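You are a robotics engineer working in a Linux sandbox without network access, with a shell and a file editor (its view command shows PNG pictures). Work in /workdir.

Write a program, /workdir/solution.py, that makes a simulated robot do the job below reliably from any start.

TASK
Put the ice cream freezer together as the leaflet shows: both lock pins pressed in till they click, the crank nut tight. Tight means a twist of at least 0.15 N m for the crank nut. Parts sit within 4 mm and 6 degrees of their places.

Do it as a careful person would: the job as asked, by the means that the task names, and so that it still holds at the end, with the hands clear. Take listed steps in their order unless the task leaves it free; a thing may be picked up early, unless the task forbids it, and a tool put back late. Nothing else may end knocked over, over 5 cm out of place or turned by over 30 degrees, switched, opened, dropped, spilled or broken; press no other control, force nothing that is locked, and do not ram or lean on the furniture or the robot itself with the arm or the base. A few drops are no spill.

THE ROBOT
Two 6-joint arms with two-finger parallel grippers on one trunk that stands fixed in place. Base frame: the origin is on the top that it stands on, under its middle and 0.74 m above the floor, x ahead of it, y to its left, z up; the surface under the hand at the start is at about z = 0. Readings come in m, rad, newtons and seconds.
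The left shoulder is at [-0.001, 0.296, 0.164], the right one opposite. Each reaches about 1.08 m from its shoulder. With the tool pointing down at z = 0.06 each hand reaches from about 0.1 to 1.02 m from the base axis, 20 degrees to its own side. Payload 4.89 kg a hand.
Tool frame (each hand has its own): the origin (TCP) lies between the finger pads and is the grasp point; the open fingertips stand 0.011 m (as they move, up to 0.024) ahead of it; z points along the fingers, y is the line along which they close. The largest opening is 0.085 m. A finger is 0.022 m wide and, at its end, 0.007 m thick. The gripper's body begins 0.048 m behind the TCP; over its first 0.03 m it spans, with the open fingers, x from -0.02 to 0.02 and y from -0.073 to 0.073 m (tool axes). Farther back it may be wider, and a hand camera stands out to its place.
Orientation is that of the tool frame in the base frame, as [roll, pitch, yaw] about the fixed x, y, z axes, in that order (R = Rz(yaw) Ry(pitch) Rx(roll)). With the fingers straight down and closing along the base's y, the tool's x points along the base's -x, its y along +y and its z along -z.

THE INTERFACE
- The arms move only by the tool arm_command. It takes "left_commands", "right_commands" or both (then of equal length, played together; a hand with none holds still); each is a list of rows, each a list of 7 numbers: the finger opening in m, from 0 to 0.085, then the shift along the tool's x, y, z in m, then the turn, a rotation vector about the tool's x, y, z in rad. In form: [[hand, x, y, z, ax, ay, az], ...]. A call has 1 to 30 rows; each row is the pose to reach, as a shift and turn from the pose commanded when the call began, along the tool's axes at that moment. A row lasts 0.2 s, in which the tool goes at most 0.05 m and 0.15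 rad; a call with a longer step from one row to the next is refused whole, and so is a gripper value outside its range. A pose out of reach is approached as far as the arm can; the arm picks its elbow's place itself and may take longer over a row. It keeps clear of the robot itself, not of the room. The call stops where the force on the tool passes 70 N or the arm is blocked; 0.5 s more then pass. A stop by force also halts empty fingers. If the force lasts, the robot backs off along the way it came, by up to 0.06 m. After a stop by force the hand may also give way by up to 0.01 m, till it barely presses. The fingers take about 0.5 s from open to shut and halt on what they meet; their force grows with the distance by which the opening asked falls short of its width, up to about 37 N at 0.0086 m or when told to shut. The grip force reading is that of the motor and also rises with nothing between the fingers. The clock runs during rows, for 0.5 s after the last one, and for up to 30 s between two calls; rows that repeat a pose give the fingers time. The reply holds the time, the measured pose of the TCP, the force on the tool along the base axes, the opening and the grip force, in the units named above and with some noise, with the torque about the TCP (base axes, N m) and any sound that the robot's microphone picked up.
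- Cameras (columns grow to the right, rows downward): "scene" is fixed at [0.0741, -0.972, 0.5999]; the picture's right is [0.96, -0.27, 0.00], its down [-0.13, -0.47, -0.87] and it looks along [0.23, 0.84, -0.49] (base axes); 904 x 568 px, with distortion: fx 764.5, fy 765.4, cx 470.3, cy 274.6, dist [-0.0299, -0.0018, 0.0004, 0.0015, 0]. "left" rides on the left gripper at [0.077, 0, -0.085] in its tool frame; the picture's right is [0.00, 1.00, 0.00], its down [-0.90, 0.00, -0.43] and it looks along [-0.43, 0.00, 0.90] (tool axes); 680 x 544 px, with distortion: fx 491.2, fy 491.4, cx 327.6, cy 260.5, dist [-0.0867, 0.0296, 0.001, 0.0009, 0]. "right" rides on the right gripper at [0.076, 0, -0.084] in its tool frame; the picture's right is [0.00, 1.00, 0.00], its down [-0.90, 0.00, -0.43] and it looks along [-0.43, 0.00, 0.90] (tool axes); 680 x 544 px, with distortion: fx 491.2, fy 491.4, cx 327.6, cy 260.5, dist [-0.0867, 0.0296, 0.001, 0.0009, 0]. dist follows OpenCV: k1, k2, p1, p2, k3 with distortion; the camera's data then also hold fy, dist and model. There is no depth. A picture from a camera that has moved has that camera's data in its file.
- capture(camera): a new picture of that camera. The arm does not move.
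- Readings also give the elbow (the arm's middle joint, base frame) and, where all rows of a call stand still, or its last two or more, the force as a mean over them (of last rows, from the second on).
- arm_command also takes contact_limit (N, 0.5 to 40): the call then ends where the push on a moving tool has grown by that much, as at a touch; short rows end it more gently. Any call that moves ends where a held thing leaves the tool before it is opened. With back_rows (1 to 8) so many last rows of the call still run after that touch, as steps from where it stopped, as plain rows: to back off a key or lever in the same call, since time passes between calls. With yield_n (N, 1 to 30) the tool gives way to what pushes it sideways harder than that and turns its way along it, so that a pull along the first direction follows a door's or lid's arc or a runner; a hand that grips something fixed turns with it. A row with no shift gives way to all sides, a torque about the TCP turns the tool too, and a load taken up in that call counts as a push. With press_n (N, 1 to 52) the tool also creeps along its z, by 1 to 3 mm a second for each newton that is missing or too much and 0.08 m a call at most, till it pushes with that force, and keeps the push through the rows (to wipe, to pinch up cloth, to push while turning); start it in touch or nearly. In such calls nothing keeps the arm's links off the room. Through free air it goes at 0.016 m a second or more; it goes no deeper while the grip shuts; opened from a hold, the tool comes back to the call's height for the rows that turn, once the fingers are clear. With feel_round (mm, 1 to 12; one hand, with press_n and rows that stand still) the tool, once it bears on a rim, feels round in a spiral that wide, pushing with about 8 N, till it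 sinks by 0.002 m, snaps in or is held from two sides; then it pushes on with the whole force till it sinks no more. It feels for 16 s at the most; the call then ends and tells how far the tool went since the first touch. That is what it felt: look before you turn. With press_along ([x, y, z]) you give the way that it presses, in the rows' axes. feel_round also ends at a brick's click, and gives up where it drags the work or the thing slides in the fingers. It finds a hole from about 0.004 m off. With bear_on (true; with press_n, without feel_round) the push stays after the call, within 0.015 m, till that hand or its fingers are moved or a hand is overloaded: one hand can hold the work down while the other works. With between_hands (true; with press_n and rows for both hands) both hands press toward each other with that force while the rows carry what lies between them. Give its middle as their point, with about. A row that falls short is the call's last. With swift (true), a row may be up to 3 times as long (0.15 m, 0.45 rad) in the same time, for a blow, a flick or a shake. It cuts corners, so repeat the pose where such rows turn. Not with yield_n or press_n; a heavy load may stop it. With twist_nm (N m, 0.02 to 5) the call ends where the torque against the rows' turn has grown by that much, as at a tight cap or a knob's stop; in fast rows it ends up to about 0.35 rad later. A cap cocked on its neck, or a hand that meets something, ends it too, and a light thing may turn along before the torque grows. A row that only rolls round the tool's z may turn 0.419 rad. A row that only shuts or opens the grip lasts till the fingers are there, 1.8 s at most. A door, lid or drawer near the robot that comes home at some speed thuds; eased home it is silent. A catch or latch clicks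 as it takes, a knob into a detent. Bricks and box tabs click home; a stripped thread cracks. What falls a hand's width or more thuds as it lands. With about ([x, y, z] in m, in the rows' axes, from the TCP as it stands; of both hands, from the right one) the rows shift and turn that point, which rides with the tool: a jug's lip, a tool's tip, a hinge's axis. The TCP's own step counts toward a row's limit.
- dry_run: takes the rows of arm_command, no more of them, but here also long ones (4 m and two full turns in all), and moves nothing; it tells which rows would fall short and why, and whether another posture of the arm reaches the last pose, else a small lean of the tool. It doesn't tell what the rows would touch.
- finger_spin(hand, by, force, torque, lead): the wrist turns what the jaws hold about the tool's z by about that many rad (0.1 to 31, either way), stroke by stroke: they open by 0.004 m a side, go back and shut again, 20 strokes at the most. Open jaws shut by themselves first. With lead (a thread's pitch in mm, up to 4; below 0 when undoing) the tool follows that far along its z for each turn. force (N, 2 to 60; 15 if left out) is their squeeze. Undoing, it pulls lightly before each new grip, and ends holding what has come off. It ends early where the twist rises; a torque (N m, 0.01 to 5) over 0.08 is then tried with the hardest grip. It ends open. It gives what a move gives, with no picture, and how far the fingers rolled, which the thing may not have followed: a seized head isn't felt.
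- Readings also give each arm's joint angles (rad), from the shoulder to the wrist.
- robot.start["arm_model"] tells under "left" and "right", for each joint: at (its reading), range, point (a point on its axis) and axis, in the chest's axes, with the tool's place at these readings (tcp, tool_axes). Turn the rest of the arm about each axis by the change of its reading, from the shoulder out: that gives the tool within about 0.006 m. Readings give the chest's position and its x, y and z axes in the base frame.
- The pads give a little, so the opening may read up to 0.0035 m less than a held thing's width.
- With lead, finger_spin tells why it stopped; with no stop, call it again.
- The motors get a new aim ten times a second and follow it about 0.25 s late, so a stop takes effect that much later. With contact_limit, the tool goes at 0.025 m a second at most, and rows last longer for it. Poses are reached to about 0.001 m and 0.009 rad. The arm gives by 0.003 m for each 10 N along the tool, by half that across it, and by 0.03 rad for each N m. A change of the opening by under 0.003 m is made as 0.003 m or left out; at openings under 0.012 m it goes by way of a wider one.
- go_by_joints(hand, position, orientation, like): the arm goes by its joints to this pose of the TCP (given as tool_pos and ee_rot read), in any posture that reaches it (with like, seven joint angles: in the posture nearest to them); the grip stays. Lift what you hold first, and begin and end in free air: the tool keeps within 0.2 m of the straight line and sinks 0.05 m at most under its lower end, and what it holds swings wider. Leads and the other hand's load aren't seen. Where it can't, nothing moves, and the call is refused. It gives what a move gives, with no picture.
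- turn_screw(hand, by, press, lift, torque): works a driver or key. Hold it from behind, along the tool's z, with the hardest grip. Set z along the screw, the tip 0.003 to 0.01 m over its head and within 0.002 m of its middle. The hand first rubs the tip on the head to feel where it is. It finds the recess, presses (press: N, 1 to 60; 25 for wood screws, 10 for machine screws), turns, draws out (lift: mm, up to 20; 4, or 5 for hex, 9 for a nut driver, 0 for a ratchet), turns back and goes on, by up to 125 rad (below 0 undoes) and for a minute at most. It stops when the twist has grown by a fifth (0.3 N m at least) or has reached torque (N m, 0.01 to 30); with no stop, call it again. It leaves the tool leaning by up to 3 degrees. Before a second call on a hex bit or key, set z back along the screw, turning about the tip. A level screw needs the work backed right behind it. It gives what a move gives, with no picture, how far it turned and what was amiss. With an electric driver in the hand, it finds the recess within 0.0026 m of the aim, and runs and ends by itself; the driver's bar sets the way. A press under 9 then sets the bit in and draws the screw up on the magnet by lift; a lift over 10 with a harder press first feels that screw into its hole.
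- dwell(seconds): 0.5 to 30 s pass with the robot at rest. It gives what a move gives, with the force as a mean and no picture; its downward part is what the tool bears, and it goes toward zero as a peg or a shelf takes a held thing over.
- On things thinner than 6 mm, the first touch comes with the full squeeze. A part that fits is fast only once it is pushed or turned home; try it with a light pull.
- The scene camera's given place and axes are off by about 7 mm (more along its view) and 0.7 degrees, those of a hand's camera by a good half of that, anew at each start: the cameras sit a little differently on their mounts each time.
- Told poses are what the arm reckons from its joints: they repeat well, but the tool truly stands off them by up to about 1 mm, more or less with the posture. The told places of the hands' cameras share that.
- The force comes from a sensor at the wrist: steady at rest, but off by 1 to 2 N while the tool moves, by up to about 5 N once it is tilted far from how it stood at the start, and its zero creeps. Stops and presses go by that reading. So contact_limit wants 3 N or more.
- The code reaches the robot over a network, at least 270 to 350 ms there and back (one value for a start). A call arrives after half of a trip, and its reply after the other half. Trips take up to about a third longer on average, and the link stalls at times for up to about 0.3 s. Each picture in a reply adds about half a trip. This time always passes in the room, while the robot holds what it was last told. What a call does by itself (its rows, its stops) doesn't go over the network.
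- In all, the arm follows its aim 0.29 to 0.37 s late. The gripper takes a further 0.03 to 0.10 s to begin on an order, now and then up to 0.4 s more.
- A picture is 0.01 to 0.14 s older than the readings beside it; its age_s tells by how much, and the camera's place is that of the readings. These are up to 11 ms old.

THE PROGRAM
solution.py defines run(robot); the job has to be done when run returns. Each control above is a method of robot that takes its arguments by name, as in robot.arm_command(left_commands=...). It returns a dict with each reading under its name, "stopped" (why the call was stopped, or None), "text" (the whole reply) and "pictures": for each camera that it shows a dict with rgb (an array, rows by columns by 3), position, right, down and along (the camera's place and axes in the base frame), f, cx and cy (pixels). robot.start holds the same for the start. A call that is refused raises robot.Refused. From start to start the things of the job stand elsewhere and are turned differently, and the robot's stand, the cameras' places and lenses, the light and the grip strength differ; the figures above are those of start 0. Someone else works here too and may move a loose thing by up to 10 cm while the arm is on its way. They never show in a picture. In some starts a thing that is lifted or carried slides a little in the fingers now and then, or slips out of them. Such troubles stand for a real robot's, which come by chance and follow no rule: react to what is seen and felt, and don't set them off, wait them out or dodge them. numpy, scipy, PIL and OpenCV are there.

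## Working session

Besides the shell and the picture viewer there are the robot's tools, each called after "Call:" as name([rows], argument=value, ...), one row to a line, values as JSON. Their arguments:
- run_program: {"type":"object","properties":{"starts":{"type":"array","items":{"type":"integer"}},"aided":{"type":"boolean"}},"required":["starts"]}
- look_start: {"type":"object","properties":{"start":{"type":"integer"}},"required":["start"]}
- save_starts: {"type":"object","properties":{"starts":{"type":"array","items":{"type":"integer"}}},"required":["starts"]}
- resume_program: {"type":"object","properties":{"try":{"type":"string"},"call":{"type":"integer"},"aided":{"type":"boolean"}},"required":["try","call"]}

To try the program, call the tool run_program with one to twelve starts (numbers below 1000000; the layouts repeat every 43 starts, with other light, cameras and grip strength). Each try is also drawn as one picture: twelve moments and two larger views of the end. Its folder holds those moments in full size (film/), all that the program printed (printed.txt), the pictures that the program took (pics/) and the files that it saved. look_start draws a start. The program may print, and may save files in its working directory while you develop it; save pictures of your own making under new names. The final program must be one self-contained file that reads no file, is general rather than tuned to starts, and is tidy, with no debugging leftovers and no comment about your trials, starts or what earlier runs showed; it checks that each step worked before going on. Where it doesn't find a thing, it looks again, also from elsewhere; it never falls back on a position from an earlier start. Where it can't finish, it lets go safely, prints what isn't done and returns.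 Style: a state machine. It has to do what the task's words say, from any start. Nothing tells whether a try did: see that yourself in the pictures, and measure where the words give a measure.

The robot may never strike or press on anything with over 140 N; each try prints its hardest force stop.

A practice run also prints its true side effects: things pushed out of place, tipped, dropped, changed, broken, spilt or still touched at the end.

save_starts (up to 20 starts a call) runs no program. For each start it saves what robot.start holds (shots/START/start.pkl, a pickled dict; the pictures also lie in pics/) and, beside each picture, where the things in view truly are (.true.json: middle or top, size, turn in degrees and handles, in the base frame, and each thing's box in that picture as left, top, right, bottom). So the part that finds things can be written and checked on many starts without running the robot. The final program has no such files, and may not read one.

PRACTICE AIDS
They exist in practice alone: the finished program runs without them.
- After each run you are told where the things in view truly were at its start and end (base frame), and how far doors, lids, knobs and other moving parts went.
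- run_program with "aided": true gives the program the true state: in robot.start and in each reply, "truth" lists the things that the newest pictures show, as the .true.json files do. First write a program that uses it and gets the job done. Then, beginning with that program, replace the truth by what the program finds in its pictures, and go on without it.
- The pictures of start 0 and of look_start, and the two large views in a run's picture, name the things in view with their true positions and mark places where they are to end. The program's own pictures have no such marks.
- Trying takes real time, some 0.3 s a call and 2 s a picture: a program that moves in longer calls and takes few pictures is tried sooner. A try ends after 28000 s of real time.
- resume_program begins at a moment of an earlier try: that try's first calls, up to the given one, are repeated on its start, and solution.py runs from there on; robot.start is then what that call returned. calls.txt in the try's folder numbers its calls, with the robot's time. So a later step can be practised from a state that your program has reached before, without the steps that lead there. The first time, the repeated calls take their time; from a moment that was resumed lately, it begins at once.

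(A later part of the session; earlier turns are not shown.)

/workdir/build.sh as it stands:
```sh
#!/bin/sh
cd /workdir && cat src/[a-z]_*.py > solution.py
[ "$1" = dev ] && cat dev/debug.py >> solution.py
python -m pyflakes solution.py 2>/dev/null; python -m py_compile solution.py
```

Call:
run_program(starts=[33,34,35,36,37,38,39,40,41,42])

```text
start 33: the program ran to its end; ended at 980 s after 603 calls; force stops 1, the hardest at 70 N; side effects: none; picture: runs/052_start33/film.png
truly, at the start (base frame, m): freezer tub middle [0.349, -0.027, 0.094], turned -80.0 degrees; cream can middle [0.492, 0.193, 0.064], turned -35.0 degrees; dasher middle [0.441, 0.334, 0.104], turned -130.0 degrees; can lid middle [0.29, 0.211, 0.015], turned 124.0 degrees; freezer bridge middle [0.515, -0.424, 0.009], turned 73.0 degrees; bearing bush middle [0.189, -0.361, 0.012], turned 113.0 degrees; freezer crank middle [0.227, -0.28, 0.026], turned -30.0 degrees; lock pin middle [0.519, -0.126, 0.011], turned 83.0 degrees; lock pin middle [0.241, -0.205, 0.011], turned 90.0 degrees; crank nut middle [0.229, -0.575, 0.012], turned -6.0 degrees; leaflet middle [0.682, -0.042, 0.133], turned -94.0 degrees; pin holder middle [0.375, -0.33, 0.015], turned -90.0 degrees
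truly, at the end (base frame, m): freezer tub middle [0.349, -0.027, 0.094], turned -80.0 degrees; cream can middle [0.349, -0.028, 0.08], turned -76.0 degrees; can lid middle [0.35, -0.028, 0.15], turned 166.0 degrees; freezer bridge middle [0.35, -0.028, 0.185], turned 100.0 degrees; bearing bush middle [0.35, -0.028, 0.192], turned 133.0 degrees; freezer crank middle [0.325, -0.054, 0.231], turned -135.0 degrees; lock pin middle [0.332, 0.072, 0.186], turned 141.0 degrees; lock pin middle [0.366, -0.125, 0.186], turned -68.0 degrees; crank nut middle [0.35, -0.028, 0.231], turned 62.0 degrees
cream can: in place
dasher: in place
lid: in place
bridge: in place
lock pin: in place
lock pin: in place
bush: in place
crank: in place
crank nut: tightened with 0.29 N m
crank nut: in place
The freezer is put together.

start 34: the program ran to its end; ended at 1345 s after 792 calls; force stops 0; side effects: none; picture: runs/052_start34/film.png
truly, at the start (base frame, m): freezer tub middle [0.331, 0.13, 0.094], turned -159.0 degrees; cream can middle [0.589, 0.493, 0.064], turned -74.0 degrees; can lid middle [0.443, 0.347, 0.015], turned 14.0 degrees; freezer bridge middle [0.486, -0.244, 0.009], turned 67.0 degrees; bearing bush middle [0.314, -0.226, 0.012], turned -96.0 degrees; freezer crank middle [0.207, -0.093, 0.026], turned -5.0 degrees; lock pin middle [0.102, -0.229, 0.011], turned -128.0 degrees; lock pin middle [0.513, 0.151, 0.011], turned -171.0 degrees; crank nut middle [0.208, -0.336, 0.012], turned -86.0 degrees; leaflet middle [0.659, 0.137, 0.133], turned -89.0 degrees; pin holder middle [0.375, -0.13, 0.015], turned -90.0 degrees
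truly, at the end (base frame, m): freezer tub middle [0.331, 0.13, 0.094], turned -159.0 degrees; cream can middle [0.332, 0.13, 0.08], turned -131.0 degrees; dasher middle [0.332, 0.132, 0.124], turned 177.0 degrees; can lid middle [0.332, 0.131, 0.15], turned -25.0 degrees; freezer bridge middle [0.331, 0.131, 0.185], turned 21.0 degrees; bearing bush middle [0.332, 0.131, 0.192], turned -50.0 degrees; freezer crank middle [0.363, 0.112, 0.231], turned -32.0 degrees; lock pin middle [0.424, 0.166, 0.186], turned 165.0 degrees; lock pin middle [0.238, 0.094, 0.186], turned 170.0 degrees; crank nut middle [0.332, 0.132, 0.231], turned -19.0 degrees
cream can: in place
dasher: in place
lid: in place
bridge: in place
PICK: the fingers do not hold the lock pin
lock pin: in place
lock pin: in place
bush: in place
crank: in place
INSERT: the crank nut slipped out of the fingers
SET_DOWN: the crank nut slipped out of the fingers
crank nut: tightened with 0.34 N m
crank nut: in place
The freezer is put together.

start 35: the program ran to its end; ended at 999 s after 591 calls; force stops 0; side effects: none; picture: runs/052_start35/film.png
truly, at the start (base frame, m): freezer tub middle [0.261, 0.017, 0.094], turned 109.0 degrees; cream can middle [0.43, 0.264, 0.064], turned -92.0 degrees; dasher middle [0.518, 0.451, 0.104], turned 173.0 degrees; freezer bridge middle [0.483, 0.034, 0.009], turned -67.0 degrees; freezer crank middle [0.288, -0.177, 0.026], turned -147.0 degrees; lock pin middle [0.304, -0.326, 0.011], turned 10.0 degrees; lock pin middle [0.462, -0.41, 0.011], turned 152.0 degrees; leaflet middle [0.684, 0.098, 0.133], turned -93.0 degrees; pin holder middle [0.375, -0.23, 0.015], turned -90.0 degrees
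truly, at the end (base frame, m): freezer tub middle [0.261, 0.017, 0.094], turned 109.0 degrees; cream can middle [0.261, 0.015, 0.08], turned -124.0 degrees; can lid middle [0.262, 0.016, 0.15], turned -128.0 degrees; freezer bridge middle [0.262, 0.016, 0.185], turned -71.0 degrees; bearing bush middle [0.262, 0.017, 0.192], turned 91.0 degrees; freezer crank middle [0.242, -0.014, 0.231], turned -124.0 degrees; lock pin middle [0.293, -0.078, 0.186], turned -138.0 degrees; lock pin middle [0.229, 0.111, 0.186], turned -110.0 degrees; crank nut middle [0.262, 0.016, 0.231], turned -61.0 degrees
cream can: in place
dasher: in place
lid: in place
bridge: in place
lock pin: in place
lock pin: in place
bush: in place
crank: in place
crank nut: tightened with 0.33 N m
crank nut: in place
The freezer is put together.

start 36: the program ran to its end; ended at 1033 s after 616 calls; force stops 0; side effects: none; picture: runs/052_start36/film.png
truly, at the start (base frame, m): freezer tub middle [0.326, 0.031, 0.094], turned -91.0 degrees; cream can middle [0.386, 0.213, 0.064], turned -88.0 degrees; dasher middle [0.53, 0.29, 0.104], turned -89.0 degrees; can lid middle [0.17, 0.24, 0.015], turned 77.0 degrees; freezer bridge middle [0.128, 0.014, 0.009], turned -90.0 degrees; bearing bush middle [0.361, -0.33, 0.012], turned 32.0 degrees; freezer crank middle [0.21, -0.177, 0.026], turned -8.0 degrees; lock pin middle [0.4, -0.136, 0.011], turned 31.0 degrees; lock pin middle [0.33, -0.118, 0.011], turned 7.0 degrees; crank nut middle [0.361, -0.386, 0.012], turned -9.0 degrees; leaflet middle [0.581, -0.022, 0.133], turned -82.0 degrees; pin holder middle [0.325, -0.23, 0.015], turned -90.0 degrees
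truly, at the end (base frame, m): freezer tub middle [0.326, 0.031, 0.094], turned -91.0 degrees; cream can middle [0.327, 0.03, 0.08], turned -142.0 degrees; can lid middle [0.327, 0.031, 0.15], turned -57.0 degrees; freezer bridge middle [0.326, 0.031, 0.185], turned -91.0 degrees; bearing bush middle [0.327, 0.031, 0.192], turned 100.0 degrees; freezer crank middle [0.297, 0.009, 0.231], turned -144.0 degrees; lock pin middle [0.328, 0.131, 0.186], turned -130.0 degrees; lock pin middle [0.324, -0.069, 0.186], turned -177.0 degrees; crank nut middle [0.327, 0.031, 0.231], turned 18.0 degrees
cream can: in place
dasher: in place
lid: in place
bridge: in place
lock pin: in place
SET_DOWN: the lock pin did not stay where it was put
lock pin: in place
bush: in place
crank: in place
crank nut: tightened with 0.34 N m
crank nut: in place
The freezer is put together.

start 37: the program ran to its end; ended at 980 s after 626 calls; force stops 0; side effects: none; picture: runs/052_start37/film.png
truly, at the start (base frame, m): freezer tub middle [0.459, 0.096, 0.094], turned -86.0 degrees; cream can middle [0.227, 0.034, 0.064], turned 125.0 degrees; dasher middle [0.538, 0.364, 0.104], turned 176.0 degrees; can lid middle [0.346, 0.34, 0.015], turned -81.0 degrees; freezer bridge middle [0.511, -0.272, 0.009], turned -79.0 degrees; bearing bush middle [0.274, -0.304, 0.012], turned 149.0 degrees; freezer crank middle [0.263, -0.092, 0.026], turned -156.0 degrees; lock pin middle [0.318, -0.014, 0.011], turned -94.0 degrees; lock pin middle [0.369, -0.389, 0.011], turned 93.0 degrees; crank nut middle [0.214, -0.237, 0.012], turned 148.0 degrees; leaflet middle [0.695, 0.001, 0.133], turned -90.0 degrees; pin holder middle [0.375, -0.23, 0.015], turned -90.0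 degrees
truly, at the end (base frame, m): freezer tub middle [0.459, 0.096, 0.094], turned -86.0 degrees; cream can middle [0.459, 0.096, 0.08], turned 138.0 degrees; can lid middle [0.46, 0.096, 0.15], turned -128.0 degrees; freezer bridge middle [0.46, 0.096, 0.185], turned 94.0 degrees; bearing bush middle [0.46, 0.096, 0.192], turned -56.0 degrees; freezer crank middle [0.433, 0.071, 0.231], turned -138.0 degrees; lock pin middle [0.467, -0.004, 0.186], turned -99.0 degrees; lock pin middle [0.451, 0.196, 0.186], turned 155.0 degrees; crank nut middle [0.46, 0.096, 0.231], turned 172.0 degrees
cream can: in place
dasher: in place
lid: in place
bridge: in place
lock pin: in place
lock pin: in place
bush: in place
crank: in place
crank nut: tightened with 0.29 N m
crank nut: in place
The freezer is put together.

start 38: the program ran to its end; ended at 1019 s after 605 calls; force stops 0; side effects: none; picture: runs/052_start38/film.png
truly, at the start (base frame, m): freezer tub middle [0.404, 0.103, 0.094], turned 82.0 degrees; cream can middle [0.492, 0.319, 0.064], turned -89.0 degrees; dasher middle [0.543, 0.445, 0.104], turned 8.0 degrees; can lid middle [0.256, 0.452, 0.015], turned 154.0 degrees; freezer bridge middle [0.551, -0.236, 0.009], turned -88.0 degrees; bearing bush middle [0.549, -0.188, 0.029], turned -151.0 degrees; freezer crank middle [0.143, -0.073, 0.026], turned 100.0 degrees; lock pin middle [0.235, 0.078, 0.011], turned 57.0 degrees; lock pin middle [0.201, -0.267, 0.011], turned 26.0 degrees; crank nut middle [0.292, -0.24, 0.012], turned 110.0 degrees; leaflet middle [0.67, 0.121, 0.133], turned -91.0 degrees; pin holder middle [0.375, -0.13, 0.015], turned -90.0 degrees
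truly, at the end (base frame, m): freezer tub middle [0.404, 0.103, 0.094], turned 82.0 degrees; cream can middle [0.404, 0.103, 0.08], turned -148.0 degrees; can lid middle [0.405, 0.103, 0.15], turned 96.0 degrees; freezer bridge middle [0.405, 0.103, 0.185], turned -98.0 degrees; bearing bush middle [0.405, 0.103, 0.192], turned -129.0 degrees; freezer crank middle [0.374, 0.084, 0.231], turned -150.0 degrees; lock pin middle [0.418, 0.202, 0.186], turned 122.0 degrees; lock pin middle [0.39, 0.004, 0.186], turned -165.0 degrees; crank nut middle [0.405, 0.103, 0.231], turned 121.0 degrees
cream can: in place
dasher: in place
lid: in place
bridge: in place
lock pin: in place
lock pin: in place
bush: in place
crank: in place
crank nut: tightened with 0.30 N m
crank nut: in place
The freezer is put together.

start 39: the program ran to its end; ended at 990 s after 601 calls; force stops 0; side effects: none; picture: runs/052_start39/film.png
truly, at the start (base frame, m): freezer tub middle [0.215, 0.038, 0.094], turned 71.0 degrees; cream can middle [0.422, 0.266, 0.064], turned -82.0 degrees; dasher middle [0.274, 0.42, 0.104], turned 50.0 degrees; freezer bridge middle [0.287, -0.402, 0.009], turned -177.0 degrees; bearing bush middle [0.483, -0.294, 0.012], turned -179.0 degrees; freezer crank middle [0.288, -0.185, 0.026], turned -116.0 degrees; lock pin middle [0.471, -0.011, 0.011], turned 41.0 degrees; crank nut middle [0.458, -0.103, 0.012], turned -45.0 degrees; pin holder middle [0.375, -0.23, 0.015], turned -90.0 degrees; leaflet middle [0.683, 0.076, 0.133], turned -93.0 degrees
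truly, at the end (base frame, m): freezer tub middle [0.215, 0.038, 0.094], turned 71.0 degrees; cream can middle [0.216, 0.038, 0.08], turned -128.0 degrees; can lid middle [0.216, 0.039, 0.15], turned 39.0 degrees; freezer bridge middle [0.215, 0.039, 0.185], turned -109.0 degrees; bearing bush middle [0.216, 0.039, 0.192], turned -128.0 degrees; freezer crank middle [0.251, 0.05, 0.231], turned 18.0 degrees; lock pin middle [0.182, -0.057, 0.186], turned -161.0 degrees; lock pin middle [0.247, 0.132, 0.186], turned -84.0 degrees; crank nut middle [0.216, 0.04, 0.231], turned -59.0 degrees
cream can: in place
dasher: in place
lid: in place
bridge: in place
lock pin: in place
lock pin: in place
bush: in place
crank: in place
crank nut: tightened with 0.33 N m
crank nut: in place
The freezer is put together.

start 40: the program ran to its end; ended at 1099 s after 664 calls; force stops 0; side effects: none; picture: runs/052_start40/film.png
truly, at the start (base frame, m): freezer tub middle [0.31, 0.139, 0.094], turned -8.0 degrees; cream can middle [0.233, 0.34, 0.064], turned -86.0 degrees; dasher middle [0.267, 0.517, 0.104], turned -12.0 degrees; can lid middle [0.003, 0.209, 0.015], turned 155.0 degrees; freezer bridge middle [0.354, -0.115, 0.009], turned -90.0 degrees; bearing bush middle [0.354, -0.069, 0.029], turned 142.0 degrees; freezer crank middle [0.466, -0.137, 0.026], turned 98.0 degrees; lock pin middle [0.113, 0.182, 0.011], turned -7.0 degrees; lock pin middle [0.181, 0.001, 0.011], turned -168.0 degrees; crank nut middle [0.107, 0.044, 0.012], turned 53.0 degrees; leaflet middle [0.579, 0.237, 0.133], turned -86.0 degrees; pin holder middle [0.275, -0.13, 0.015], turned -90.0 degrees
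truly, at the end (base frame, m): freezer tub middle [0.31, 0.139, 0.094], turned -8.0 degrees; cream can middle [0.311, 0.138, 0.08], turned -175.0 degrees; can lid middle [0.311, 0.139, 0.15], turned -174.0 degrees; freezer bridge middle [0.311, 0.138, 0.185], turned 172.0 degrees; bearing bush middle [0.311, 0.139, 0.192], turned 172.0 degrees; freezer crank middle [0.33, 0.107, 0.231], turned -60.0 degrees; lock pin middle [0.409, 0.126, 0.186], turned 174.0 degrees; lock pin middle [0.211, 0.152, 0.186], turned -173.0 degrees; crank nut middle [0.312, 0.139, 0.231], turned 33.0 degrees
cream can: in place
dasher: in place
lid: in place
bridge: in place
lock pin: in place
lock pin: in place
bush: in place
crank: in place
crank nut: tightened with 0.30 N m
crank nut: in place
The freezer is put together.

start 41: the program ran to its end; ended at 1780 s after 975 calls; force stops 0; side effects: ice crank is still touched; picture: runs/052_start41/film.png
truly, at the start (base frame, m): freezer tub middle [0.253, 0.085, 0.094], turned 177.0 degrees; cream can middle [0.469, 0.014, 0.064], turned -171.0 degrees; dasher middle [0.497, 0.477, 0.104], turned 70.0 degrees; can lid middle [0.371, 0.302, 0.015], turned 20.0 degrees; freezer bridge middle [0.493, -0.209, 0.009], turned 82.0 degrees; bearing bush middle [0.29, -0.416, 0.012], turned 126.0 degrees; lock pin middle [0.26, -0.086, 0.011], turned -111.0 degrees; lock pin middle [0.512, -0.358, 0.011], turned -5.0 degrees; crank nut middle [0.314, -0.088, 0.012], turned -139.0 degrees; leaflet middle [0.683, 0.026, 0.133], turned -91.0 degrees; pin holder middle [0.375, -0.23, 0.015], turned -90.0 degrees
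truly, at the end (base frame, m): freezer tub middle [0.253, 0.085, 0.094], turned 177.0 degrees; cream can middle [0.253, 0.086, 0.08], turned -173.0 degrees; dasher middle [0.253, 0.086, 0.124], turned -3.0 degrees; can lid middle [0.253, 0.086, 0.15], turned -22.0 degrees; freezer bridge middle [0.253, 0.085, 0.185], turned -3.0 degrees; bearing bush middle [0.253, 0.085, 0.192], turned 163.0 degrees; freezer crank middle [0.364, -0.381, 0.413], turned 68.0 degrees; lock pin middle [0.353, 0.08, 0.186], turned 83.0 degrees; crank nut middle [0.314, -0.088, 0.012], turned -139.0 degrees
cream can: in place
dasher: in place
lid: in place
bridge: in place
lock pin: in place
lock pin: in place
bush: in place
CARRY: there is no place for the crank
CARRY: there is no place for the crank
CARRY: there is no place for the crank
CARRY: there is no place for the crank
CARRY: there is no place for the crank
CARRY: there is no place for the crank
CARRY: there is no place for the crank
CARRY: there is no place for the crank
CARRY: there is no place for the crank
CARRY: there is no place for the crank
CARRY: there is no place for the crank
CARRY: there is no place for the crank
CARRY: there is no place for the crank
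CARRY: there is no place for the crank
CARRY: there is no place for the crank
Not done: crank, crank nut
GIVE_UP: there is no place for the crank

start 42: the program ran to its end; ended at 998 s after 598 calls; force stops 0; side effects: none; picture: runs/052_start42/film.png
truly, at the start (base frame, m): freezer tub middle [0.206, -0.059, 0.094], turned -33.0 degrees; cream can middle [0.462, 0.119, 0.064], turned -5.0 degrees; dasher middle [0.492, 0.27, 0.104], turned 12.0 degrees; freezer bridge middle [0.482, -0.313, 0.009], turned -92.0 degrees; bearing bush middle [0.236, -0.534, 0.012], turned -166.0 degrees; freezer crank middle [0.194, -0.281, 0.026], turned -72.0 degrees; lock pin middle [0.301, -0.375, 0.011], turned 158.0 degrees; lock pin middle [0.405, -0.149, 0.011], turned 121.0 degrees; crank nut middle [0.561, -0.342, 0.012], turned 165.0 degrees; leaflet middle [0.651, -0.086, 0.133], turned -88.0 degrees; pin holder middle [0.375, -0.33, 0.015], turned -90.0 degrees
truly, at the end (base frame, m): freezer tub middle [0.206, -0.059, 0.094], turned -33.0 degrees; cream can middle [0.206, -0.06, 0.08], turned -39.0 degrees; dasher middle [0.207, -0.06, 0.124], turned -38.0 degrees; can lid middle [0.206, -0.059, 0.15], turned -154.0 degrees; freezer bridge middle [0.206, -0.06, 0.185], turned -33.0 degrees; bearing bush middle [0.206, -0.059, 0.192], turned -98.0 degrees; freezer crank middle [0.21, -0.096, 0.231], turned -85.0 degrees; lock pin middle [0.29, -0.113, 0.186], turned -32.0 degrees; lock pin middle [0.122, -0.005, 0.186], turned -133.0 degrees; crank nut middle [0.207, -0.06, 0.231], turned -140.0 degrees
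cream can: in place
dasher: in place
lid: in place
bridge: in place
lock pin: in place
lock pin: in place
bush: in place
crank: in place
PICK: the fingers do not hold the crank nut
crank nut: tightened with 0.31 N m
crank nut: in place
The freezer is put together.
```

```bash
cd /workdir; cp solution.py dev/final_052.py; ls runs/052_start41 runs/052_start41/film; ls runs/052_start41/pics | wc -l; ls runs/052_start41/pics | sed -n '60,140p' | tr '\n' ' '; cat dev/debug.py; cat dev/resume.py
```

```text
runs/052_start41:
calls.txt
film
film.png
pics
printed.txt
solution.py

runs/052_start41/film:
00_0s.png
01_63s.png
02_106s.png
03_175s.png
04_275s.png
05_430s.png
06_594s.png
07_821s.png
08_1015s.png
09_1254s.png
10_1467s.png
11_1780s.png
444
105_left.png 108_left.json 108_left.png 112_left.json 112_left.png 128_left.json 128_left.png 133_left.json 133_left.png 138_left.json 138_left.png 151_left.json 151_left.png 157_left.json 157_left.png 160_left.json 160_left.png 176_left.json 176_left.png 184_right.json 184_right.png 188_right.json 188_right.png 201_right.json 201_right.png 205_right.json 205_right.png 208_right.json 208_right.png 222_right.json 222_right.png 225_right.json 225_right.png 230_right.json 230_right.png 241_right.json 241_right.png 246_right.json 246_right.png 251_right.json 251_right.png 267_right.json 267_right.png 286_right.json 286_right.png 290_right.json 290_right.png 302_right.json 302_right.png 305_right.json 305_right.png 313_right.json 313_right.png 319_left.json 319_left.png 323_left.json 323_left.png 336_left.json 336_left.png 341_left.json 341_left.png 344_left.json 344_left.png 359_left.json 359_left.png 376_left.json 376_left.png 382_left.json 382_left.png 393_left.json 393_left.png 398_left.json 398_left.png 401_left.json 401_left.png 416_left.json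 416_left.png 435_right.json 435_right.png 439_right.json 439_right.png 

# ===== debug wrapper (dev builds only) =====
import time as _time, pickle as _pickle, builtins as _b
def print(*a):
    s=' '.join(map(str,a)); open('log.txt','a').write(s+'\n')
    if s[:1] not in ' [' and not s.endswith('in place'): _b.print(s[:150])
_NAMES={'freezer tub':TUB,'cream can':CAN,'dasher':DASHER,'can lid':LID,'freezer bridge':BRIDGE,'bearing bush':BUSH,'lock pin':PIN,'freezer crank':CRANK,'crank nut':NUT,'leaflet':LEAFLET,'pin holder':HOLDER}
_MID={TUB:93.5,CAN:64,DASHER:104,LID:15,BRIDGE:9,BUSH:11.5,PIN:-2.5,CRANK:26,NUT:12,LEAFLET:133,HOLDER:15}
class _Rob:
    def __init__(s,r): s.r=r; s.start=r.start; s.Refused=r.Refused; s.n=0; s.truth=[]; s.t=0
    def __getattr__(s,k):
        def f(**kw):
            s.n+=1; r=getattr(s.r,k)(**kw)
            if k=='dry_run' and 'every row is in reach' not in r['text']: print(f'   #{s.n} dry',r['text'][:420].replace('\n',' '))
            if k=='capture': s.truth=r.get('truth',[])
            if k=='arm_command':
                s.t=r['time_s']; h='left' if 'left_commands' in kw else 'right'; o={a:b for a,b in kw.items() if 'commands' not in a and a!='press_along'}
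                if r['stopped'] or r.get('heard') or 'press_n' in o:
                    print(f"   #{s.n} {h[0]} {o} z{r[h+'_tool_pos'][2]*1e3:.1f} F{r[h+'_ft_force']} Tz{r[h+'_torque'][2]} w{r[h+'_width']} {r.get('heard') or ''} {(r['stopped'] or '')[11:95].replace('the force on the tool changed by as much as was asked','touch')}")
            return r
        return f
def _err(job,th):
    c=mapped(th.pose,(.0373*(th.model is CRANK),0,_MID[th.model]*MM)); ts=[t for t in job.robot.truth if _NAMES.get(t['name']) is th.model]
    if not ts: return f'{th.model.name[-4:]}:?t{lean(th.pose)/DEG:.1f}'
    t=min(ts,key=lambda t:np.linalg.norm(c-t['centre'])); e=(c-t['centre'])*1e3
    y=f" y{wrapped(heading(th.pose)-t['yaw']*DEG,th.model.period)/DEG:.1f}" if th.model.period>1 else ''
    return f"{th.model.name[-4:]}:({e[0]:.1f},{e[1]:.1f},{e[2]:.1f}) t{lean(th.pose)/DEG:.1f}/{t['tilt']}{y}"
_last=[]
_fit=fit
def fit(*a,**k):
    m=_fit(*a,**k); _last.append(m); return m
def _wrap(name,after):
    old=getattr(Job,name)
    def f(self,*a,**k):
        _last.clear(); pre=self.carrier.hold.copy() if self.carrier else None
        try: return old(self,*a,**k)
        finally: print(f'   #{self.robot.n} {name}',after(self,pre,*a))
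    setattr(Job,name,f)
_ms=lambda ms:' '.join(f'{m.share:.2f}/{m.count}' for m in ms)
def _dh(j,pre):
    d=j.carrier.hold@inverse(pre); return f'd{((j.carrier.hold-pre)[:3,3]*1e3).round(1)} r{(turn_of(d)/DEG).round(1)}'
_wrap('confirm',lambda j,pre,th,*a:_err(j,th)+' '+_ms([max(_last,key=lambda m:m.merit)]))
_wrap('sight_held',lambda j,pre,v:_err(j,j.carrier.held)+' '+_ms(_last)+' '+_dh(j,pre))
_wrap('sight_freezer',lambda j,pre,v,parts=():' '.join(_err(j,t) for t in [j.freezer[0],*parts])+' '+_ms(_last))
_disp=displacement; _D=[0]
def displacement(a,b):
    _D[0]=_disp(a,b); return _D[0]
_wrap('check_seat',lambda j,pre,th,v:_err(j,th)+f' z{th.position[2]*1e3:.1f} '+_ms(_last)+f' disp{_D[0]*1e3:.1f}')
_wrap('sight_crank',lambda j,pre,a:' '.join(_err(j,t) for t in j.freezer[-2:])+f' z{j.freezer[-1].position[2]*1e3:.1f} '+_ms(_last[-1:]))
def _state(name):
    old=getattr(Job,name)
    def f(self):
        t=_time.process_time(); n=self.robot.n
        if name=='choose': _save(self)
        try: return old(self)
        except (Trouble,self.robot.Refused): raise
        except Exception:
            import traceback; _b.print('BUG',traceback.format_exc()[-700:]); raise
        finally:
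            p=self.plan; x=''
            if name in('choose','carry') and p:
                end=(p.thing.pose if p.target is None else p.target)@inverse(p.thing.pose)@(p.tool if name=='choose' else p.arm.tool); tl=lambda T: round(np.arctan2(T[2,0],-T[2,2])/DEG)
                x=f"{p.thing.model.name} {p.arm.name[0]}{'' if p.step else '*'} {tl(p.tool)}>{tl(end)} c{p.cost:.1f} at {p.thing.position.round(3)}"
            if name=='align': x=_err(self,self.freezer[-1])
            print(f'[{name} #{n}-{self.robot.n} t{self.robot.t:.0f} cpu{_time.process_time()-t:.0f}] {x}')
            _dump(self,name)
    setattr(Job,name,f)
_LOOKS=[]
def _dump(j,name):
    _pickle.dump(({k:v for k,v in j.robot.start.items() if k!='pictures'},_LOOKS),open('looks.pkl','wb'))
_look=Arm.look
def look(self):
    v=_look(self); R=self.room
    _LOOKS.append(dict(n=self.robot.n,arm=self.name,tool=v.tool,lens=v.lens,dist=v.distortion,mount=self.mount,truth=self.robot.truth,
        arms={a.name:(a.tool,a.joints,a.width) for a in R.arms},held=R.things.index(self.held) if self.held else None,
        things=[(t.model.name,t.pose.copy()) for t in R.things]))
    return v
Arm.look=look
for _s in State:
    if _s is not State.END: _state(_s.name.lower())
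_STATES={}
_cal=calibrate
def calibrate(arm,views):
    _cal(arm,views); print(f'   cal {arm.name} {arm.mount_share:.2f}',((inverse(CAMERA)@arm.mount)[:3,3]*1e3).round(1))
def _save(j):
    R=j.room
    _STATES[j.robot.n]=dict(start={k:v for k,v in j.robot.start.items() if k not in('pictures','truth')},done=j.done,walls=(R.left_wall,R.front_wall),
        things=[(t.model.name,t.pose.copy()) for t in R.things],freezer=[R.things.index(t) for t in j.freezer],arms=[(a.mount,a.opening) for a in j.arms])
    _pickle.dump(_STATES,open('states.pkl','wb'))
_DROPS={}   # model -> (rise, turn vector in the thing's frame): test drops
_carry=Job.carry
def _drop(self):
    arm=self.carrier; th=arm.held
    if th.model in _DROPS and self.plan.step:
        rise,turn=_DROPS.pop(th.model); arm.slide(shift(z=rise)@arm.tool)
        for sign in (1,-1):
            try: arm.travel(arm.tool@pitched(sign*turn*DEG)); break
            except Trouble: print('   no tilt')
        arm.held=None; arm.grip(min(arm.width+.03,OPEN)); raise Lost('TEST DROP')
    return _carry(self)
Job.carry=_drop
_LATE=set()   # models let fall just above their place
_lower=Job.lower
def _late(self,arm,tool,highest):
    if arm.held.model in _LATE:
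        _LATE.discard(arm.held.model); arm.held=None; arm.grip(self.plan.opening); raise Lost('TEST DROP LATE')
    return _lower(self,arm,tool,highest)
Job.lower=_late
_wrap('inspect',lambda j,pre:_ms([max(_last or[Match()],key=lambda m:m.merit)]))
_RESUME=None
def run(robot):
    rob=_Rob(robot)
    if _RESUME is None: return Job(rob).run()
    n,S=_pickle.loads(bytes.fromhex(_RESUME)); rob.n=n
    rob.start={**S['start'],**rob.dwell(seconds=.5)}; rob.start['pictures']={h:rob.capture(camera=h)['pictures'][h] for h in('left','right')}
    j=Job(rob); R=j.room; M={m.name:m for m in _NAMES.values()}; j.done=S['done']; R.left_wall,R.front_wall=S['walls']; R.unseen=[]
    R.things=[Thing(M[a],b) for a,b in S['things']]; j.freezer=[R.things[i] for i in S['freezer']]
    for a,(m,o) in zip(j.arms,S['arms']): a.mount,a.opening,a.mount_share=m,o,1
    first=[True]; old=j.survey
    j.survey=lambda: State.CHOOSE if first and first.pop() else old()
    j.run()
"""python dev/resume.py RUN [CALL]: list the moments, or make solution.py go on from one"""
import sys,glob,pickle,os
d=glob.glob(f'/workdir/runs/{sys.argv[1]}*')[0]; S=pickle.load(open(d+'/states.pkl','rb'))
if len(sys.argv)<3: print({n:s['done'] for n,s in S.items()})
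else:
    n=int(sys.argv[2]); os.system('/workdir/build.sh dev')
    open('/workdir/solution.py','a').write(f'_RESUME={pickle.dumps((int(sys.argv[-1]),S[n])).hex()!r}\n'); print(os.path.basename(d),n)
```

View /workdir/runs/052_start41/film.png

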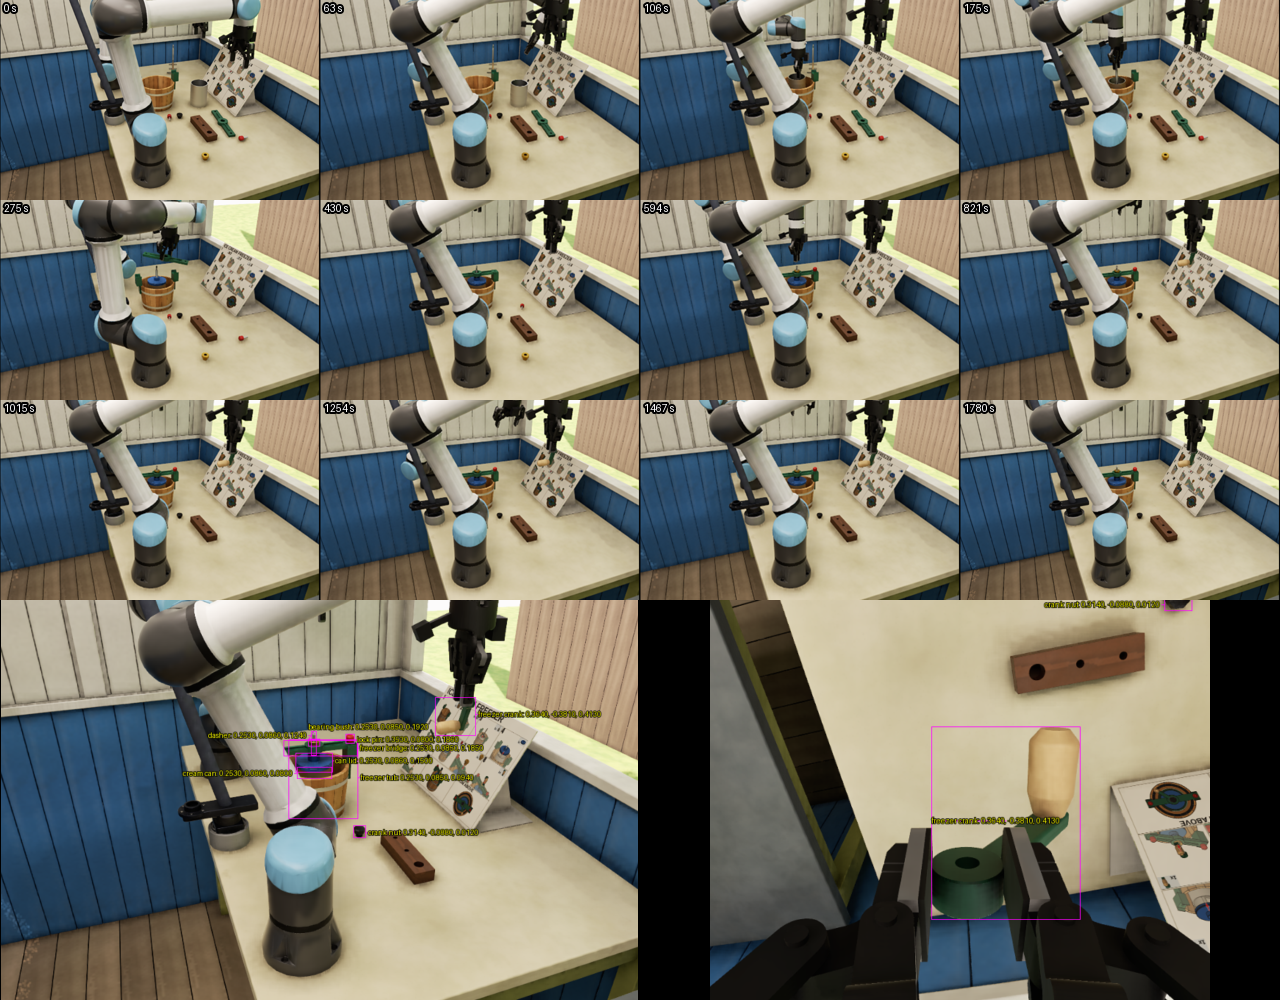

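```bash
cd /workdir && ls runs/052_start41/pics | grep png | awk -F_ '$1>=430 && $1<=560' | sort -n | tr '\n' ' '; sed -n '430,460p' runs/052_start41/calls.txt | tr '\n' ';'; python - <<'E'
import cv2,glob,numpy as np,os
fs=sorted([f for f in glob.glob('runs/052_start41/pics/*_right.png') if 430<=int(os.path.basename(f).split('_')[0])<=500],key=lambda f:int(os.path.basename(f).split('_')[0]))
fs=fs[:4]+fs[-2:]
ims=[cv2.putText(cv2.resize(cv2.imread(f),(510,408)),os.path.basename(f),(5,20),0,.6,(0,0,255),2) for f in fs]
cv2.imwrite('/tmp/m41.png',np.vstack([np.hstack(ims[:3]),np.hstack(ims[3:6])]))
E
```

```text
435_right.png 439_right.png 451_right.png 458_left.png 461_left.png 464_left.png 469_right.png 473_right.png 476_right.png 479_right.png 482_left.png 485_left.png 488_left.png 494_right.png 497_right.png 500_right.png 503_right.png 506_left.png 509_left.png 513_left.png 518_right.png 521_right.png 524_right.png 527_right.png 530_left.png 534_left.png 537_left.png 542_right.png 545_right.png 548_right.png 551_right.png 554_left.png 558_left.png 430 667.6 s capture;431 668.2 s dry_run;432 672.9 s arm_command;433 677.1 s capture;434 679.8 s dry_run;435 683.4 s arm_command;436 683.8 s capture;437 684.4 s dry_run;438 688.7 s arm_command;439 689.0 s capture;440 689.6 s dry_run;441 692.3 s arm_command;442 692.6 s capture;443 693.2 s dry_run;444 697.9 s arm_command;445 698.3 s dry_run;446 702.0 s arm_command;447 702.4 s capture;448 703.0 s dry_run;449 707.3 s arm_command;450 707.6 s capture;451 708.2 s dry_run;452 711.5 s arm_command;453 711.9 s capture;454 712.4 s dry_run;455 717.2 s arm_command;456 721.6 s capture;457 724.3 s dry_run;458 727.9 s arm_command;459 728.2 s capture;460 728.8 s dry_run;
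```

View /tmp/m41.png

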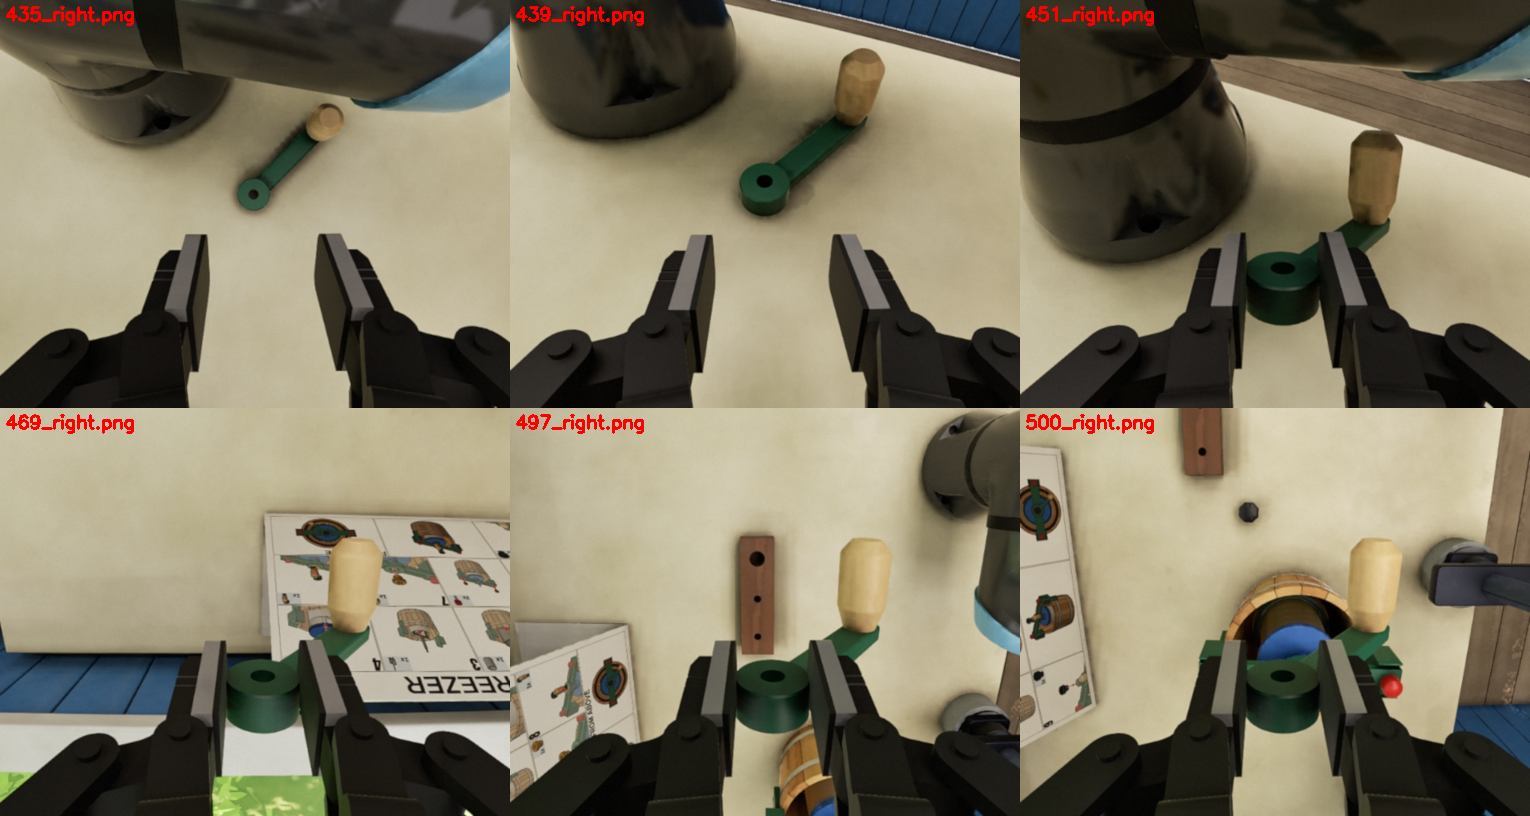

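```bash
cd /workdir && ./build.sh dev && cat dev/looks.py
```

```text
import sys; sys.path.insert(0,'/workdir/dev')
from data import *
MODELS={m.name:m for m in NAMES.values()}
def looks(run):
    """views of a dev run: dict call number -> (view, room, truth things)"""
    d=min(glob.glob(f"/workdir/runs/{run}*"),key=len); st,L=pickle.load(open(d+'/looks.pkl','rb')); rb=Rb(); rb.start=st
    pics=sorted(glob.glob(d+'/pics/*.png'),key=lambda f:int(os.path.basename(f).split('_')[0])); pics=pics[len(pics)-len(L):]
    mounts={l['arm']:l['mount'] for l in L}; out={}
    for l,f in zip(L,pics):
        room=Room(); room.unseen=[]; A={h:Arm(rb,h,room) for h in('left','right')}
        for h,a in A.items(): a.tool,a.joints,a.width=l['arms'][h]; a.mount=mounts.get(h,CAMERA)
        room.things=[Thing(MODELS[n],p) for n,p in l['things']]; a=A[l['arm']]
        if l['held'] is not None: a.take(room.things[l['held']])
        v=View.__new__(View); v.arm=a; v.tool=l['tool']; v.lens=l['lens']; v.distortion=l['dist']; v.file=f; v.size=np.array([680,544])
        v.image=cv2.imread(f)[...,::-1].astype(np.float32); v.robot=a.solids(camera=False)+a.partner.solids()+Room.POLE; v.load=placed(a.load,a.tool)
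        v.room=room; v.truth=[true_thing(t) for t in uniq(l['truth'])]; v.n=l['n']; out[l['n']]=v
    return out
def crop(v,things,k=3,others=(),size=None,mark=True):
    p=np.vstack([t.outline(v.pose[:3,3])[0] for t in things]); u,ins=v.project(p); u=u[ins]
    lo=np.maximum(u.min(0)-15,0).astype(int); hi=np.minimum(u.max(0)+15,v.size).astype(int)
    if size: k=min(size/(hi-lo).max(),8)
    v=copy.copy(v); v.load=[]
    im=draw(v,things if mark else [],others,k); return im[int(lo[1]*k):int(hi[1]*k),int(lo[0]*k):int(hi[0]*k)]
```

Call:
run_program(starts=[41,33,36], aided=true)

```text
start 41: the program ran to its end; ended at 1754 s after 971 calls; force stops 0; side effects: ice crank is still touched; picture: runs/053_start41/film.png
truly, at the start (base frame, m): freezer tub middle [0.253, 0.085, 0.094], turned 177.0 degrees; cream can middle [0.469, 0.014, 0.064], turned -171.0 degrees; dasher middle [0.497, 0.477, 0.104], turned 70.0 degrees; can lid middle [0.371, 0.302, 0.015], turned 20.0 degrees; freezer bridge middle [0.493, -0.209, 0.009], turned 82.0 degrees; bearing bush middle [0.29, -0.416, 0.012], turned 126.0 degrees; lock pin middle [0.26, -0.086, 0.011], turned -111.0 degrees; lock pin middle [0.512, -0.358, 0.011], turned -5.0 degrees; crank nut middle [0.314, -0.088, 0.012], turned -139.0 degrees; leaflet middle [0.683, 0.026, 0.133], turned -91.0 degrees; pin holder middle [0.375, -0.23, 0.015], turned -90.0 degrees
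truly, at the end (base frame, m): freezer tub middle [0.253, 0.085, 0.094], turned 177.0 degrees; cream can middle [0.252, 0.085, 0.08], turned -174.0 degrees; dasher middle [0.252, 0.085, 0.124], turned -3.0 degrees; can lid middle [0.252, 0.085, 0.15], turned -23.0 degrees; freezer bridge middle [0.253, 0.085, 0.185], turned -3.0 degrees; bearing bush middle [0.253, 0.085, 0.192], turned 163.0 degrees; freezer crank middle [0.362, -0.38, 0.411], turned 67.0 degrees; lock pin middle [0.353, 0.08, 0.186], turned 63.0 degrees; crank nut middle [0.314, -0.088, 0.012], turned -139.0 degrees
CARRY: there is no place for the crank
CARRY: there is no place for the crank
CARRY: there is no place for the crank
CARRY: there is no place for the crank
CARRY: there is no place for the crank
CARRY: there is no place for the crank
CARRY: there is no place for the crank
CARRY: there is no place for the crank
CARRY: there is no place for the crank
CARRY: there is no place for the crank
CARRY: there is no place for the crank
CARRY: there is no place for the crank
CARRY: there is no place for the crank
CARRY: there is no place for the crank
CARRY: there is no place for the crank
Not done: crank, crank nut
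GIVE_UP: there is no place for the crank

start 33: the program ran to its end; ended at 1611 s after 932 calls; force stops 0; side effects: none; picture: runs/053_start33/film.png
truly, at the start (base frame, m): freezer tub middle [0.349, -0.027, 0.094], turned -80.0 degrees; cream can middle [0.492, 0.193, 0.064], turned -35.0 degrees; dasher middle [0.441, 0.334, 0.104], turned -130.0 degrees; can lid middle [0.29, 0.211, 0.015], turned 124.0 degrees; freezer bridge middle [0.515, -0.424, 0.009], turned 73.0 degrees; bearing bush middle [0.189, -0.361, 0.012], turned 113.0 degrees; freezer crank middle [0.227, -0.28, 0.026], turned -30.0 degrees; lock pin middle [0.519, -0.126, 0.011], turned 83.0 degrees; lock pin middle [0.241, -0.205, 0.011], turned 90.0 degrees; crank nut middle [0.229, -0.575, 0.012], turned -6.0 degrees; leaflet middle [0.682, -0.042, 0.133], turned -94.0 degrees; pin holder middle [0.375, -0.33, 0.015], turned -90.0 degrees
truly, at the end (base frame, m): freezer tub middle [0.349, -0.027, 0.094], turned -80.0 degrees; cream can middle [0.349, -0.027, 0.08], turned -76.0 degrees; can lid middle [0.349, -0.028, 0.15], turned 109.0 degrees; freezer bridge middle [0.348, -0.028, 0.185], turned 100.0 degrees; bearing bush middle [0.349, -0.028, 0.192], turned 138.0 degrees; freezer crank middle [0.324, -0.055, 0.231], turned -133.0 degrees; lock pin middle [0.332, 0.072, 0.186], turned 54.0 degrees; lock pin middle [0.365, -0.125, 0.186], turned -94.0 degrees; crank nut middle [0.349, -0.028, 0.231], turned 54.0 degrees
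INSERT: the lid slipped out of the fingers
PICK: the fingers met something on their way to the bridge
INSERT: the lock pin slipped out of the fingers
SET_DOWN: something lies where the lock pin was to be put
not found: crank nut
SET_DOWN: the lock pin did not stay where it was put
INSERT: the lock pin slipped out of the fingers
crank nut: tightened with 0.32 N m
The freezer is put together.

start 36: the program ran to its end; ended at 955 s after 584 calls; force stops 0; side effects: none; picture: runs/053_start36/film.png
truly, at the start (base frame, m): freezer tub middle [0.326, 0.031, 0.094], turned -91.0 degrees; cream can middle [0.386, 0.213, 0.064], turned -88.0 degrees; dasher middle [0.53, 0.29, 0.104], turned -89.0 degrees; can lid middle [0.17, 0.24, 0.015], turned 77.0 degrees; freezer bridge middle [0.128, 0.014, 0.009], turned -90.0 degrees; bearing bush middle [0.361, -0.33, 0.012], turned 32.0 degrees; freezer crank middle [0.21, -0.177, 0.026], turned -8.0 degrees; lock pin middle [0.4, -0.136, 0.011], turned 31.0 degrees; lock pin middle [0.33, -0.118, 0.011], turned 7.0 degrees; crank nut middle [0.361, -0.386, 0.012], turned -9.0 degrees; leaflet middle [0.581, -0.022, 0.133], turned -82.0 degrees; pin holder middle [0.325, -0.23, 0.015], turned -90.0 degrees
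truly, at the end (base frame, m): freezer tub middle [0.326, 0.031, 0.094], turned -91.0 degrees; cream can middle [0.326, 0.03, 0.08], turned -140.0 degrees; can lid middle [0.326, 0.031, 0.15], turned 125.0 degrees; freezer bridge middle [0.326, 0.031, 0.185], turned -91.0 degrees; bearing bush middle [0.327, 0.031, 0.192], turned 102.0 degrees; freezer crank middle [0.297, 0.01, 0.231], turned -145.0 degrees; lock pin middle [0.328, 0.131, 0.186], turned -131.0 degrees; lock pin middle [0.325, -0.069, 0.186], turned -112.0 degrees; crank nut middle [0.327, 0.031, 0.231], turned 28.0 degrees
BRACE: the crank's knob is not where it was
crank nut: tightened with 0.29 N m
The freezer is put together.
```

```bash
cd /workdir; grep -n -A22 "^bush: in place" runs/053_start41/log.txt | cut -c1-260
```

```text
111:bush: in place
112-[press #381-394 t598 cpu0] 
113-[choose #394-394 t598 cpu5] crank r 60>60 c4.5 at [ 0.13  -0.285 -0.   ]
114-   #399 confirm rank:(0.6,0.2,0.5) t0.0/0 y-0.2 0.74/76
115-   #403 confirm rank:(0.0,-0.1,-0.8) t0.0/0 y-0.2 0.78/113
116-[pick #394-412 t631 cpu0] 
117-   #413 sight_held rank:(-0.6,-0.0,-2.1) t38.2/38 y12.7 0.26/96 0.29/96 0.32/99 0.32/100 0.34/93 0.30/104 0.33/106 0.28/100 0.77/107 d[-1.9  0.2 -2.7] r[  5.7 -37.6  -1.2]
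118-[carry #412-413 t631 cpu2] crank r 60>98 c4.5 at [ 0.133 -0.284  0.073]
119-CARRY: there is no place for the crank
120-[recover #413-413 t631 cpu0] 
121-[survey #413-438 t678 cpu5] 
122-   #439 sight_held rank:(1.0,0.3,-1.1) t97.8/98 y107.1 0.80/83 0.80/83 0.80/83 0.79/82 0.80/83 0.80/83 0.27/91 0.36/69 0.24/90 0.42/64 d[-0.   0.  -0.1] r[ 0.1 -0.2  0.2]
123-[carry #438-439 t678 cpu2] crank r 60>98 c4.5 at [ 0.38  -0.406  0.443]
124-CARRY: there is no place for the crank
125-[recover #439-439 t678 cpu0] 
126-[survey #439-461 t723 cpu5] 
127-   #462 sight_held rank:(1.0,0.4,-1.2) t97.8/98 y106.2 0.80/83 0.80/83 0.80/83 0.79/83 0.80/83 0.80/83 0.27/90 0.36/70 0.17/91 0.42/63 d[ 0.1  0.  -0.1] r[0.1 0.  0. ]
128-[carry #461-462 t723 cpu2] crank r 60>98 c4.5 at [ 0.381 -0.406  0.444]
129-CARRY: there is no place for the crank
130-[recover #462-462 t723 cpu0] 
131-[survey #462-484 t768 cpu4] 
132-   #485 sight_held rank:(1.2,-0.0,-1.0) t98.0/98 y106.9 0.80/83 0.80/83 0.80/83 0.80/83 0.80/83 0.80/83 0.26/90 0.37/70 0.18/94 0.42/63 d[ 0.1  0.  -0. ] r[ 0.1  0.  -0. ]
133-[carry #484-485 t768 cpu2] crank r 60>98 c4.5 at [ 0.379 -0.406  0.445]
```

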